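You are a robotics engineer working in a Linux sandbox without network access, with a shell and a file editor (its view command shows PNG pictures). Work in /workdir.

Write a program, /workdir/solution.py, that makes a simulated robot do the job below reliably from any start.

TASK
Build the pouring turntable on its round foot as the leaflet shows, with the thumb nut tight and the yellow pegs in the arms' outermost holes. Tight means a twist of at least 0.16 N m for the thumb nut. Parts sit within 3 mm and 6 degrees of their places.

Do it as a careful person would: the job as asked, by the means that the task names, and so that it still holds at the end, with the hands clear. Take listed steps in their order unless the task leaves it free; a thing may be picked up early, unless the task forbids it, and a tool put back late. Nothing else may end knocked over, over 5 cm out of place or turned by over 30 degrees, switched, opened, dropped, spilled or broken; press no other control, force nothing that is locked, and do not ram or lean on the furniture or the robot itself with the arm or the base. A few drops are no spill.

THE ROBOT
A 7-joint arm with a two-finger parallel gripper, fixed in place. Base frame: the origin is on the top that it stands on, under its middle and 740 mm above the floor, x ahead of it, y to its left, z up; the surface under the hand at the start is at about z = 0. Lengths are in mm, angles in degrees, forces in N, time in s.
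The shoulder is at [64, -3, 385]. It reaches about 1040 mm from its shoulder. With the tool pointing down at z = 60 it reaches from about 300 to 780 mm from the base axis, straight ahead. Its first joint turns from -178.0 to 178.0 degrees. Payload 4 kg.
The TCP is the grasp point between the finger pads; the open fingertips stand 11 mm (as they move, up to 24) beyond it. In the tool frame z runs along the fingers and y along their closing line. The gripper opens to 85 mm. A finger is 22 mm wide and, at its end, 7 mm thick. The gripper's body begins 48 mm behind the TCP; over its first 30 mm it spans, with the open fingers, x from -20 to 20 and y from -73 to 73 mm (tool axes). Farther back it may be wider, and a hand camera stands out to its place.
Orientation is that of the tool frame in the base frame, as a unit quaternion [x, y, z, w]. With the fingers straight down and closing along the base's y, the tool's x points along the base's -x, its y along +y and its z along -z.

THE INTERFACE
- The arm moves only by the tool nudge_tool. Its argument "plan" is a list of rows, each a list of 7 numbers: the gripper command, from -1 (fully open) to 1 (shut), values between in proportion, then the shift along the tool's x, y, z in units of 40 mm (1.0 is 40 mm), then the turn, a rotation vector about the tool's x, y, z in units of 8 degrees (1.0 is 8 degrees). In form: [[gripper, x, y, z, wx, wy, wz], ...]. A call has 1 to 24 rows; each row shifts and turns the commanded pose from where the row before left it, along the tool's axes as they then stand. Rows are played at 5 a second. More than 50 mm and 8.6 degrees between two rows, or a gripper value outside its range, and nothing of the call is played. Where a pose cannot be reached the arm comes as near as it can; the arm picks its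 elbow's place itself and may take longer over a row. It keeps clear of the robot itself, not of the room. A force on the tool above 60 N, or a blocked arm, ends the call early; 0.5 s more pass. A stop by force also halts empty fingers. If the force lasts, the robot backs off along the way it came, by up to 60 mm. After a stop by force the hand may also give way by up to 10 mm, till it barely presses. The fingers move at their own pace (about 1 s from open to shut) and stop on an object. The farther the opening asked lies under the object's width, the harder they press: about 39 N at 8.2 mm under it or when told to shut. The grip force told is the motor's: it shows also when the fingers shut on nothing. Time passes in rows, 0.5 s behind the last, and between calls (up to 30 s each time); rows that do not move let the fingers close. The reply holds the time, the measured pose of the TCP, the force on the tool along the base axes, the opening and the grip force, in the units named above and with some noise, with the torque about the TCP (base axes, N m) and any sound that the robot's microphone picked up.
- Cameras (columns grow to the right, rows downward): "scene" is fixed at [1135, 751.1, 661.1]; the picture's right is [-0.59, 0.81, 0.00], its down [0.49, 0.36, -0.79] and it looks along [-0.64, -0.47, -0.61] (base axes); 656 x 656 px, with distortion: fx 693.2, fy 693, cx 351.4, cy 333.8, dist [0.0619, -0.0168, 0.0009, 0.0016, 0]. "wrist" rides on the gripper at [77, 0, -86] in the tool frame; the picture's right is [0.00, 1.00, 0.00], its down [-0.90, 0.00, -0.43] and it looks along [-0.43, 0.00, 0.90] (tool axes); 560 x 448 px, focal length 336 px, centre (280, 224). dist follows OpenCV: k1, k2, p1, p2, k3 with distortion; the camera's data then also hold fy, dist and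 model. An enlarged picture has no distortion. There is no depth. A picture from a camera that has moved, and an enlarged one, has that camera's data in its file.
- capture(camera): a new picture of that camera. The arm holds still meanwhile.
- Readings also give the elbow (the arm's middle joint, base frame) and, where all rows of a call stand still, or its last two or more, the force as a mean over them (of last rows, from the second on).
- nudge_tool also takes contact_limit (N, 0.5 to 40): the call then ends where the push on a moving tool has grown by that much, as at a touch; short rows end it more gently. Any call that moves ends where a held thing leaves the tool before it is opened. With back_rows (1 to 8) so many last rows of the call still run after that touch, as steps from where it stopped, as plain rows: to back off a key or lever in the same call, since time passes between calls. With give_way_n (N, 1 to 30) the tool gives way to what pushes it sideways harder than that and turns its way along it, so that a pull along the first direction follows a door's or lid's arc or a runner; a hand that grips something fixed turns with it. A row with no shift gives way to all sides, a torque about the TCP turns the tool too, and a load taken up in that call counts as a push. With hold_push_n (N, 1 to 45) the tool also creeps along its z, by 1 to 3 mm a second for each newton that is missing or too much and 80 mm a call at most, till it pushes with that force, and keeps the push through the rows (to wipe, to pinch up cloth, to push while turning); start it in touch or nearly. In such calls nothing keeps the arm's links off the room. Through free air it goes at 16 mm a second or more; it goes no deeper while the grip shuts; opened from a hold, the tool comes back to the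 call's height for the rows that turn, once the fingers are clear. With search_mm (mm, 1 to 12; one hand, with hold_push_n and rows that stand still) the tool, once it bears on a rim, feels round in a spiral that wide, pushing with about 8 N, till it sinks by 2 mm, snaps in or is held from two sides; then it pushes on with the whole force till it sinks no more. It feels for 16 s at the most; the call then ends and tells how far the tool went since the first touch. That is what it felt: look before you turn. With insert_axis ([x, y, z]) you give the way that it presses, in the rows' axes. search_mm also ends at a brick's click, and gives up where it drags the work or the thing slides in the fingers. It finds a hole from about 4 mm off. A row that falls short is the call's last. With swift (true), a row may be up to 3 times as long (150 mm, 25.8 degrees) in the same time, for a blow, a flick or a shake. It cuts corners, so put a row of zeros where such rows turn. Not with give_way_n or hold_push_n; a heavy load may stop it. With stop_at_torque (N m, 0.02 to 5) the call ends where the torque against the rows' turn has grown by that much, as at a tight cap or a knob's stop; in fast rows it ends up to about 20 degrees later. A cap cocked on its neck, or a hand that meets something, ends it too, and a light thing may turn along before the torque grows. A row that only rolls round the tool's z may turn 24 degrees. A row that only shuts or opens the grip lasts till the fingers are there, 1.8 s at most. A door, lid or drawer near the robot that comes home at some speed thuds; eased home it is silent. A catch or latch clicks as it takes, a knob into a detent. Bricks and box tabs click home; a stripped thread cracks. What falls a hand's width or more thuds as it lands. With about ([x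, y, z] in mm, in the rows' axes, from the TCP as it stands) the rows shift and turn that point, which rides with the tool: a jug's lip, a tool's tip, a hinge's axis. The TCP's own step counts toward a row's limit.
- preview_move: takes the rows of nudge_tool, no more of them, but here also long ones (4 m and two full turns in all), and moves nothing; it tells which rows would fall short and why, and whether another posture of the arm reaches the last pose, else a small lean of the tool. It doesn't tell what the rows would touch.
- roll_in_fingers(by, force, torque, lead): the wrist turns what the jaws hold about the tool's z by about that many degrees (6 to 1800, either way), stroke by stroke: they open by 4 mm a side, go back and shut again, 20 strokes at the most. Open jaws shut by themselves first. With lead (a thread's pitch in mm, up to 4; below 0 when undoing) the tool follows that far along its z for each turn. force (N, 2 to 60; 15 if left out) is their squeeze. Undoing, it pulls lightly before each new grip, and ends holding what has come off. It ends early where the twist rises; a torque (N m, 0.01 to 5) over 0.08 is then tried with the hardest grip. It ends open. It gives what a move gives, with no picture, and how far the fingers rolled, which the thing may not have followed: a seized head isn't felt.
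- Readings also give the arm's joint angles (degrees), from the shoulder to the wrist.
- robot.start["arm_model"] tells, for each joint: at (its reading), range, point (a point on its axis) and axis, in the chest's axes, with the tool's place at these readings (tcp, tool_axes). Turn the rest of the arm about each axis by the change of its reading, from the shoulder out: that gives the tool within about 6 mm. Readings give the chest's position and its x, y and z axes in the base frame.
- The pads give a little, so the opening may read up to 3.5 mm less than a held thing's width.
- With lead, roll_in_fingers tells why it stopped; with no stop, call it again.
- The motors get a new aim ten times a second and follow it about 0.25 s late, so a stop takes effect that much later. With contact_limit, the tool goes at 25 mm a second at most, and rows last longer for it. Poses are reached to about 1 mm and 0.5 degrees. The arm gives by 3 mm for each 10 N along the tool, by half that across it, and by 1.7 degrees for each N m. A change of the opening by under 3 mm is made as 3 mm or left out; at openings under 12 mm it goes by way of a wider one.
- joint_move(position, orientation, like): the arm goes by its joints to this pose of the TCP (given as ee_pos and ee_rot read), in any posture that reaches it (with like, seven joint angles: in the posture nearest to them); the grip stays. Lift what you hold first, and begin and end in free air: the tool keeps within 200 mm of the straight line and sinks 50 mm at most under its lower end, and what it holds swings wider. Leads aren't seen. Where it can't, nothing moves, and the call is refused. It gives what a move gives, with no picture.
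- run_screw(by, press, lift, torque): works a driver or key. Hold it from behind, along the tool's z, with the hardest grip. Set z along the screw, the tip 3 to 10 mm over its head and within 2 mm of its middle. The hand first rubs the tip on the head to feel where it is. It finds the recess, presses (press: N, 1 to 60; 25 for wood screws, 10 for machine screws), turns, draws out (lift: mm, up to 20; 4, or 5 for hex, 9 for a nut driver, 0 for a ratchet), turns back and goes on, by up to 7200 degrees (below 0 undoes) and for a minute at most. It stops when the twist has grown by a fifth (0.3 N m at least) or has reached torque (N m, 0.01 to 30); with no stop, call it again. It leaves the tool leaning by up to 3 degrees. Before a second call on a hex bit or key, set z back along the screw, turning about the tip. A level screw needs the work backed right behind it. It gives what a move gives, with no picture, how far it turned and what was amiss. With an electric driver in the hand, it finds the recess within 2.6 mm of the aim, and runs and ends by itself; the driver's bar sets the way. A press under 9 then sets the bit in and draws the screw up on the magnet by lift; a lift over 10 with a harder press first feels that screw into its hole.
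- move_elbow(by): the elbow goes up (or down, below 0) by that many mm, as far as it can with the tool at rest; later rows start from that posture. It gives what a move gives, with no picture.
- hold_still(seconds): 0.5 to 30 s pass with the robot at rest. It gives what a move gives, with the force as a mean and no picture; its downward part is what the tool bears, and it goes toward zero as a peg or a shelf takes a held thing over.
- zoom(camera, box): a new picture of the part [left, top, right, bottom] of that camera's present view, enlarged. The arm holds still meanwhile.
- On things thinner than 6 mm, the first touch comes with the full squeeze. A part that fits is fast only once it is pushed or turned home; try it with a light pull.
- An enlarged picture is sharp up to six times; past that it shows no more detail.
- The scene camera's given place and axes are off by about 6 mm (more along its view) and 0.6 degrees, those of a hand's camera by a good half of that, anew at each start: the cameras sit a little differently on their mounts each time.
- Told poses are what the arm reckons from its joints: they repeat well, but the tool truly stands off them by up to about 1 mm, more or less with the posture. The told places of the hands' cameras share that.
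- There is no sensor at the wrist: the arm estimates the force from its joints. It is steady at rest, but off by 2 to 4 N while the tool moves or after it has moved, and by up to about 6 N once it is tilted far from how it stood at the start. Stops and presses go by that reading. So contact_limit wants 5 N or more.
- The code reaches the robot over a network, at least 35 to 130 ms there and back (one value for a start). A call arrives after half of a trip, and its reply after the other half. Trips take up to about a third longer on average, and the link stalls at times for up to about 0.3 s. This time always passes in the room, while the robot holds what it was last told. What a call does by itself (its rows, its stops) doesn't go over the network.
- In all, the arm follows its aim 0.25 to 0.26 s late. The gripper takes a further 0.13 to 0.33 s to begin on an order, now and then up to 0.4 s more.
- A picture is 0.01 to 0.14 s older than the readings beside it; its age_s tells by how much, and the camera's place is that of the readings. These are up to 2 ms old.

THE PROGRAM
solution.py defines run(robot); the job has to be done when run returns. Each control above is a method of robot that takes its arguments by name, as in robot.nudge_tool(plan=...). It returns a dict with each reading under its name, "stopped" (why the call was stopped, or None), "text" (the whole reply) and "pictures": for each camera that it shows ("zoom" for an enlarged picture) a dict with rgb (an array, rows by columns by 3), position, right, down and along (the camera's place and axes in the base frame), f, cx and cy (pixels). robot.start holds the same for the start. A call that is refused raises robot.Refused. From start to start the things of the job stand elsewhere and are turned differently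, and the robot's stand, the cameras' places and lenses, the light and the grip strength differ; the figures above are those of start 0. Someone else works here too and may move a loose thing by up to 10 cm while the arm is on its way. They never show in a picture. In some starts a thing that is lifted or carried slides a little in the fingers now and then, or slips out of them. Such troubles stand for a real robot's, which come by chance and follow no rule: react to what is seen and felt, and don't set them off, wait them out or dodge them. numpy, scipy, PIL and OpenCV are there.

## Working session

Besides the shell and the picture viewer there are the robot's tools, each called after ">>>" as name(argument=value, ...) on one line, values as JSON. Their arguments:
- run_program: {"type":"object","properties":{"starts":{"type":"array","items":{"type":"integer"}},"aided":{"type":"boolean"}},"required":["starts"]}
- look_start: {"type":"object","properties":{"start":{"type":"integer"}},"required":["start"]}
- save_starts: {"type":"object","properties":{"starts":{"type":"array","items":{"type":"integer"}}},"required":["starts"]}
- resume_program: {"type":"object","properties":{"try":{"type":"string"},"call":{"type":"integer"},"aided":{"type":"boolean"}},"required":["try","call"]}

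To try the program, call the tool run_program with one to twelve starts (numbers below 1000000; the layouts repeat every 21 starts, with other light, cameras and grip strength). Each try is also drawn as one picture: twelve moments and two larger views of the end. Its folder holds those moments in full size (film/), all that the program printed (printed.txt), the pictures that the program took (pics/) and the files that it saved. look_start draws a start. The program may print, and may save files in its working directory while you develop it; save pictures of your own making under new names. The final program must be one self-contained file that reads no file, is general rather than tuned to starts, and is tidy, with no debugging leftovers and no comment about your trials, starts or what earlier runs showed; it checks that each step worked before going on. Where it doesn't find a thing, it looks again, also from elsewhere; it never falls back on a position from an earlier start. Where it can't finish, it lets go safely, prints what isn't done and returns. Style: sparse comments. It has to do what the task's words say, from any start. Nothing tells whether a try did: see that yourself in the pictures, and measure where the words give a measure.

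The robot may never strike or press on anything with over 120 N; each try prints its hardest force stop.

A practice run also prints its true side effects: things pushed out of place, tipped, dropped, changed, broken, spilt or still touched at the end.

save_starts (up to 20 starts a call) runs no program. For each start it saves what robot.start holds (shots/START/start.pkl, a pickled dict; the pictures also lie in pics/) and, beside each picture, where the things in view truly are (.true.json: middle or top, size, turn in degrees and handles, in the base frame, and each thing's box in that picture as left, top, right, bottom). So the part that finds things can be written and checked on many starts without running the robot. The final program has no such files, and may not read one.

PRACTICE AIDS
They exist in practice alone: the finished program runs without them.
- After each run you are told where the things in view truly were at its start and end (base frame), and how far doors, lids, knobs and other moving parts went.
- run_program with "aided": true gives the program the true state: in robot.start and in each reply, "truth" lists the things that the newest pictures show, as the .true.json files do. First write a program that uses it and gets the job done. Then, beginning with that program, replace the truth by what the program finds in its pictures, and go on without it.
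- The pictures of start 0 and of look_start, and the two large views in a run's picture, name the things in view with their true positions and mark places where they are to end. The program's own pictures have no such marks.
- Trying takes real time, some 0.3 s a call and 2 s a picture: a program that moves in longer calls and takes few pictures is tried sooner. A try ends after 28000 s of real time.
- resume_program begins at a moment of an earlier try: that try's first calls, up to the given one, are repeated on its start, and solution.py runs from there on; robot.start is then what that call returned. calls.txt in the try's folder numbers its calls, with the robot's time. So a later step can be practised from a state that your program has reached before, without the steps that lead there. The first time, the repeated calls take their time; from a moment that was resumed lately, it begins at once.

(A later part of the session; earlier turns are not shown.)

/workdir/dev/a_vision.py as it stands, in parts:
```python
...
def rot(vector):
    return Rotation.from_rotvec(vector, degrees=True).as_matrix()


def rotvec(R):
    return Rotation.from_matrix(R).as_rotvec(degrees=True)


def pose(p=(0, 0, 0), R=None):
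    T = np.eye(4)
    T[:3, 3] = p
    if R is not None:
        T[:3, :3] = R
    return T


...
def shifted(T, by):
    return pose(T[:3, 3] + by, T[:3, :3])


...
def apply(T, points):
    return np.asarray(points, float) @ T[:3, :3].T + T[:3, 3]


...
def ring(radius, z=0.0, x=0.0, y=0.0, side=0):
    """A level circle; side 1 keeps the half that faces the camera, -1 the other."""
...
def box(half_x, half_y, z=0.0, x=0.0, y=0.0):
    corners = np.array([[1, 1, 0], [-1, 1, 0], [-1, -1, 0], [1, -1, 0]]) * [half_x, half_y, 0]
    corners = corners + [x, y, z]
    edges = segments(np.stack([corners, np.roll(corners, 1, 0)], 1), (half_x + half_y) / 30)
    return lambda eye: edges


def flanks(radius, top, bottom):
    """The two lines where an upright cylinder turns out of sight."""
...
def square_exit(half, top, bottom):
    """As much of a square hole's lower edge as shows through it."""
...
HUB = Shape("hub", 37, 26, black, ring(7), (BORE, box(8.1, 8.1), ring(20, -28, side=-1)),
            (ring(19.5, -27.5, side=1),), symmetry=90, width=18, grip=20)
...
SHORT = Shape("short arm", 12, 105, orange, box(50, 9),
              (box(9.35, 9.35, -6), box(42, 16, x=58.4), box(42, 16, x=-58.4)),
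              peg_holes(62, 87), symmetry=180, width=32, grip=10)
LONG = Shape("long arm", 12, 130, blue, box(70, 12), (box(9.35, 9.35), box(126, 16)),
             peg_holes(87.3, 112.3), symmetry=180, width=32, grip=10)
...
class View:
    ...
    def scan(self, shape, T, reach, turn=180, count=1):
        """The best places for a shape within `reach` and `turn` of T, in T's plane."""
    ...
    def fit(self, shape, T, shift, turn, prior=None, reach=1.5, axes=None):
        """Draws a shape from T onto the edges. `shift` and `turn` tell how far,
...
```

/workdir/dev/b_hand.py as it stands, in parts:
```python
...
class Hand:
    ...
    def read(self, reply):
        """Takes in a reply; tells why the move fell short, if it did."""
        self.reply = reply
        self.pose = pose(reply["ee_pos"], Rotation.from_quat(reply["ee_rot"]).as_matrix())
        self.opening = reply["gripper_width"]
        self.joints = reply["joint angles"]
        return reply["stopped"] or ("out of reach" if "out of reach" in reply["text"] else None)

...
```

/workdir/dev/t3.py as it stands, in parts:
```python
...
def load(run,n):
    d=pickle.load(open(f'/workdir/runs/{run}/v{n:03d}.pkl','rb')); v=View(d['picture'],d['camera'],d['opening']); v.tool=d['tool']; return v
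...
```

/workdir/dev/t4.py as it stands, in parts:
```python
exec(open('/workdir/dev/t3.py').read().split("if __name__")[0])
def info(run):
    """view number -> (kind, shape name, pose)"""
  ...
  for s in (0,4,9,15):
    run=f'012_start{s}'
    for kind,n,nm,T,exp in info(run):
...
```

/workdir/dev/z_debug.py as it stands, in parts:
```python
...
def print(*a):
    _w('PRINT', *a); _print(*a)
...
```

```bash
cd /workdir; cat > dev/t5.py <<'EOF'
exec(open('/workdir/dev/t4.py').read().rsplit("if __name__",1)[0])
data=[]
for s,bias in ((0,-.9),(4,0.1),(9,-.2),(15,0.1)):
    run=f'012_start{s}'
    for kind,n,nm,T,exp in info(run):
        if nm!='hub': continue
        v=load(run,n); ray=T[:3,3]-v.camera[:3,3]; ray/=-ray[2]
        z0=(46 if kind=='board' else apply(v.tool,exp)[2])+bias
        data.append((v,shifted(T,ray*(T[2,3]-z0))))
for b,bore,ft,fb in ((8.1,5.3,-27.5,-36.5),(8.0,5.3,-27.5,-36.5),(8.0,5.3,-27.5,-36.8),(8.0,5.3,-27,-36.5),(8.0,5.3,-28,-36.5),(8.0,5.3,-28,-37),(8.0,5.25,-27.5,-36.5)):
    N=replace(HUB,outlines=(ring(bore),box(b,b),ring(19.5,ft,side=1),ring(20,fb,side=1),flanks(20,-28.5,-36)),extras=())
    ms=[v.fit(N,T,(5,5,5),(0,0,3)) for v,T in data]
    print(b,bore,ft,fb,np.array([m.pose[2,3]-T[2,3] for m,(v,T) in zip(ms,data)]).round(1),np.nanmean([m.shares for m in ms],0))
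# arms in hand, roll and pitch free
S2=replace(SHORT,extras=SHORT.extras+(square_exit(9.35,-6,-12),)); L2=replace(LONG,extras=LONG.extras+(square_exit(9.35,0,-6),))
for s in (4,9,15):
    run=f'012_start{s}'
    for kind,n,nm,T,exp in info(run):
        if 'arm' not in nm or kind!='held': continue
        v=load(run,n); sh=S2 if 'short' in nm else L2; ax=v.tool[:3,:3]
        E=v.tool@pose(exp,np.diag([1.,-1,-1])); out=[]
        for roll in (-10,-5,0,5,10):
            P=pose(E[:3,3],rot(roll*ax[:,0])@E[:3,:3]); st=v.scan(sh,P,6,turn=4)[0].pose
            m=v.fit(sh,st,(4,2,4),(5,5,3),prior=E,axes=ax); out.append((m.score,roll,m))
        for sc,roll,m in sorted(out,key=lambda o:-o[0])[:3]:
            print(s,nm,roll,round(sc,2),ax.T@(m.pose-E)[:3,3],ax.T@rotvec(m.pose[:3,:3]@E[:3,:3].T),np.array(m.shares))
EOF
python3 dev/t5.py
```

```text
8.1 5.3 -27.5 -36.5 [-0.4 -0.6 -0.9 -0.7 -0.7 -0.4 -1.1 -0.5] [0.99 0.94 0.73 0.97 0.93]
8.0 5.3 -27.5 -36.5 [-0.4 -0.4 -0.9 -0.7 -0.5 -0.3 -0.6 -0.5] [0.98 0.87 0.72 0.98 0.94]
8.0 5.3 -27.5 -36.8 [-0.6 -0.6 -1.1 -1.1 -0.7 -0.6 -0.8 -0.5] [0.97 0.85 0.92 0.97 0.93]
8.0 5.3 -27 -36.5 [-0.3 -0.4 -0.8 -0.7 -0.4 -0.3 -0.5 -0.5] [0.99 0.88 0.93 0.98 0.92]
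8.0 5.3 -28 -36.5 [-0.3 -0.4 -0.9 -0.7 -0.4 -0.3 -0.6 -0.5] [0.98 0.87 0.6  0.98 0.93]
8.0 5.3 -28 -37 [-0.8 -0.8 -1.2 -1.2 -0.9 -0.8 -1.  -1. ] [1.   0.83 0.58 0.95 0.89]
8.0 5.25 -27.5 -36.5 [-0.3 -0.4 -0.9 -0.7 -0.5 -0.3 -1.  -0.5] [1.   0.87 0.73 0.98 0.93]
4 short arm -10 0.77 [0.12 0.23 0.25] [ 0.23 -1.08 -0.18] [0.95 1.   0.76  nan 0.24  nan  nan 0.89]
4 short arm -5 0.77 [0.11 0.23 0.25] [ 0.26 -1.08 -0.18] [0.95 1.   0.76  nan 0.24  nan  nan 0.89]
4 short arm 0 0.77 [0.12 0.23 0.25] [ 0.24 -1.08 -0.18] [0.95 1.   0.76  nan 0.24  nan  nan 0.88]
4 long arm -5 0.97 [-0.08  0.58 -0.22] [ 2.08 -1.94  0.04] [1.   0.92  nan  nan  nan  nan 1.  ]
4 long arm -10 0.97 [-0.08  0.58 -0.22] [ 2.06 -1.94  0.04] [0.99 0.92  nan  nan  nan  nan 1.  ]
4 long arm 0 0.97 [-0.08  0.58 -0.22] [ 2.07 -1.94  0.04] [0.99 0.92  nan  nan  nan  nan 1.  ]
9 short arm -10 0.92 [ 0.38  0.26 -0.06] [ 4.79 -3.15 -0.38] [1.   1.   0.69  nan  nan  nan  nan 1.  ]
9 short arm -5 0.92 [ 0.38  0.26 -0.05] [ 4.8  -3.17 -0.38] [1.   1.   0.67  nan  nan  nan  nan 1.  ]
9 short arm 0 0.92 [ 0.38  0.26 -0.05] [ 4.79 -3.17 -0.38] [1.   1.   0.67  nan  nan  nan  nan 1.  ]
9 long arm -10 0.92 [0.44 0.16 0.17] [ 3.11 -1.73 -0.49] [1.   0.85  nan  nan  nan  nan 0.89]
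9 long arm -5 0.92 [0.44 0.16 0.17] [ 3.11 -1.72 -0.49] [1.   0.85  nan  nan  nan  nan 0.89]
9 long arm 0 0.92 [0.44 0.16 0.17] [ 3.11 -1.72 -0.49] [1.   0.85  nan  nan  nan  nan 0.89]
15 short arm -5 0.95 [ 0.27  0.5  -1.07] [ 7.89 -2.22  0.03] [1.   0.87 0.92  nan  nan  nan  nan 1.  ]
15 short arm 5 0.94 [ 0.28  0.5  -1.08] [ 7.9  -2.25  0.03] [1.   0.84 0.92  nan  nan  nan  nan 1.  ]
15 short arm 10 0.44 [-1.51 -0.02  7.68] [ 8.05 -0.84 -0.35] [0.75 0.68 0.78  nan 0.    nan  nan 0.  ]
15 long arm -10 0.97 [0.04 0.86 0.09] [ 5.85 -0.85  0.31] [1.   0.92  nan  nan  nan  nan 0.98]
15 long arm -5 0.97 [0.04 0.87 0.08] [ 5.86 -0.85  0.31] [1.   0.92  nan  nan  nan  nan 0.98]
15 long arm 0 0.97 [0.05 0.86 0.07] [ 5.86 -0.87  0.31] [1.   0.92  nan  nan  nan  nan 0.98]
```

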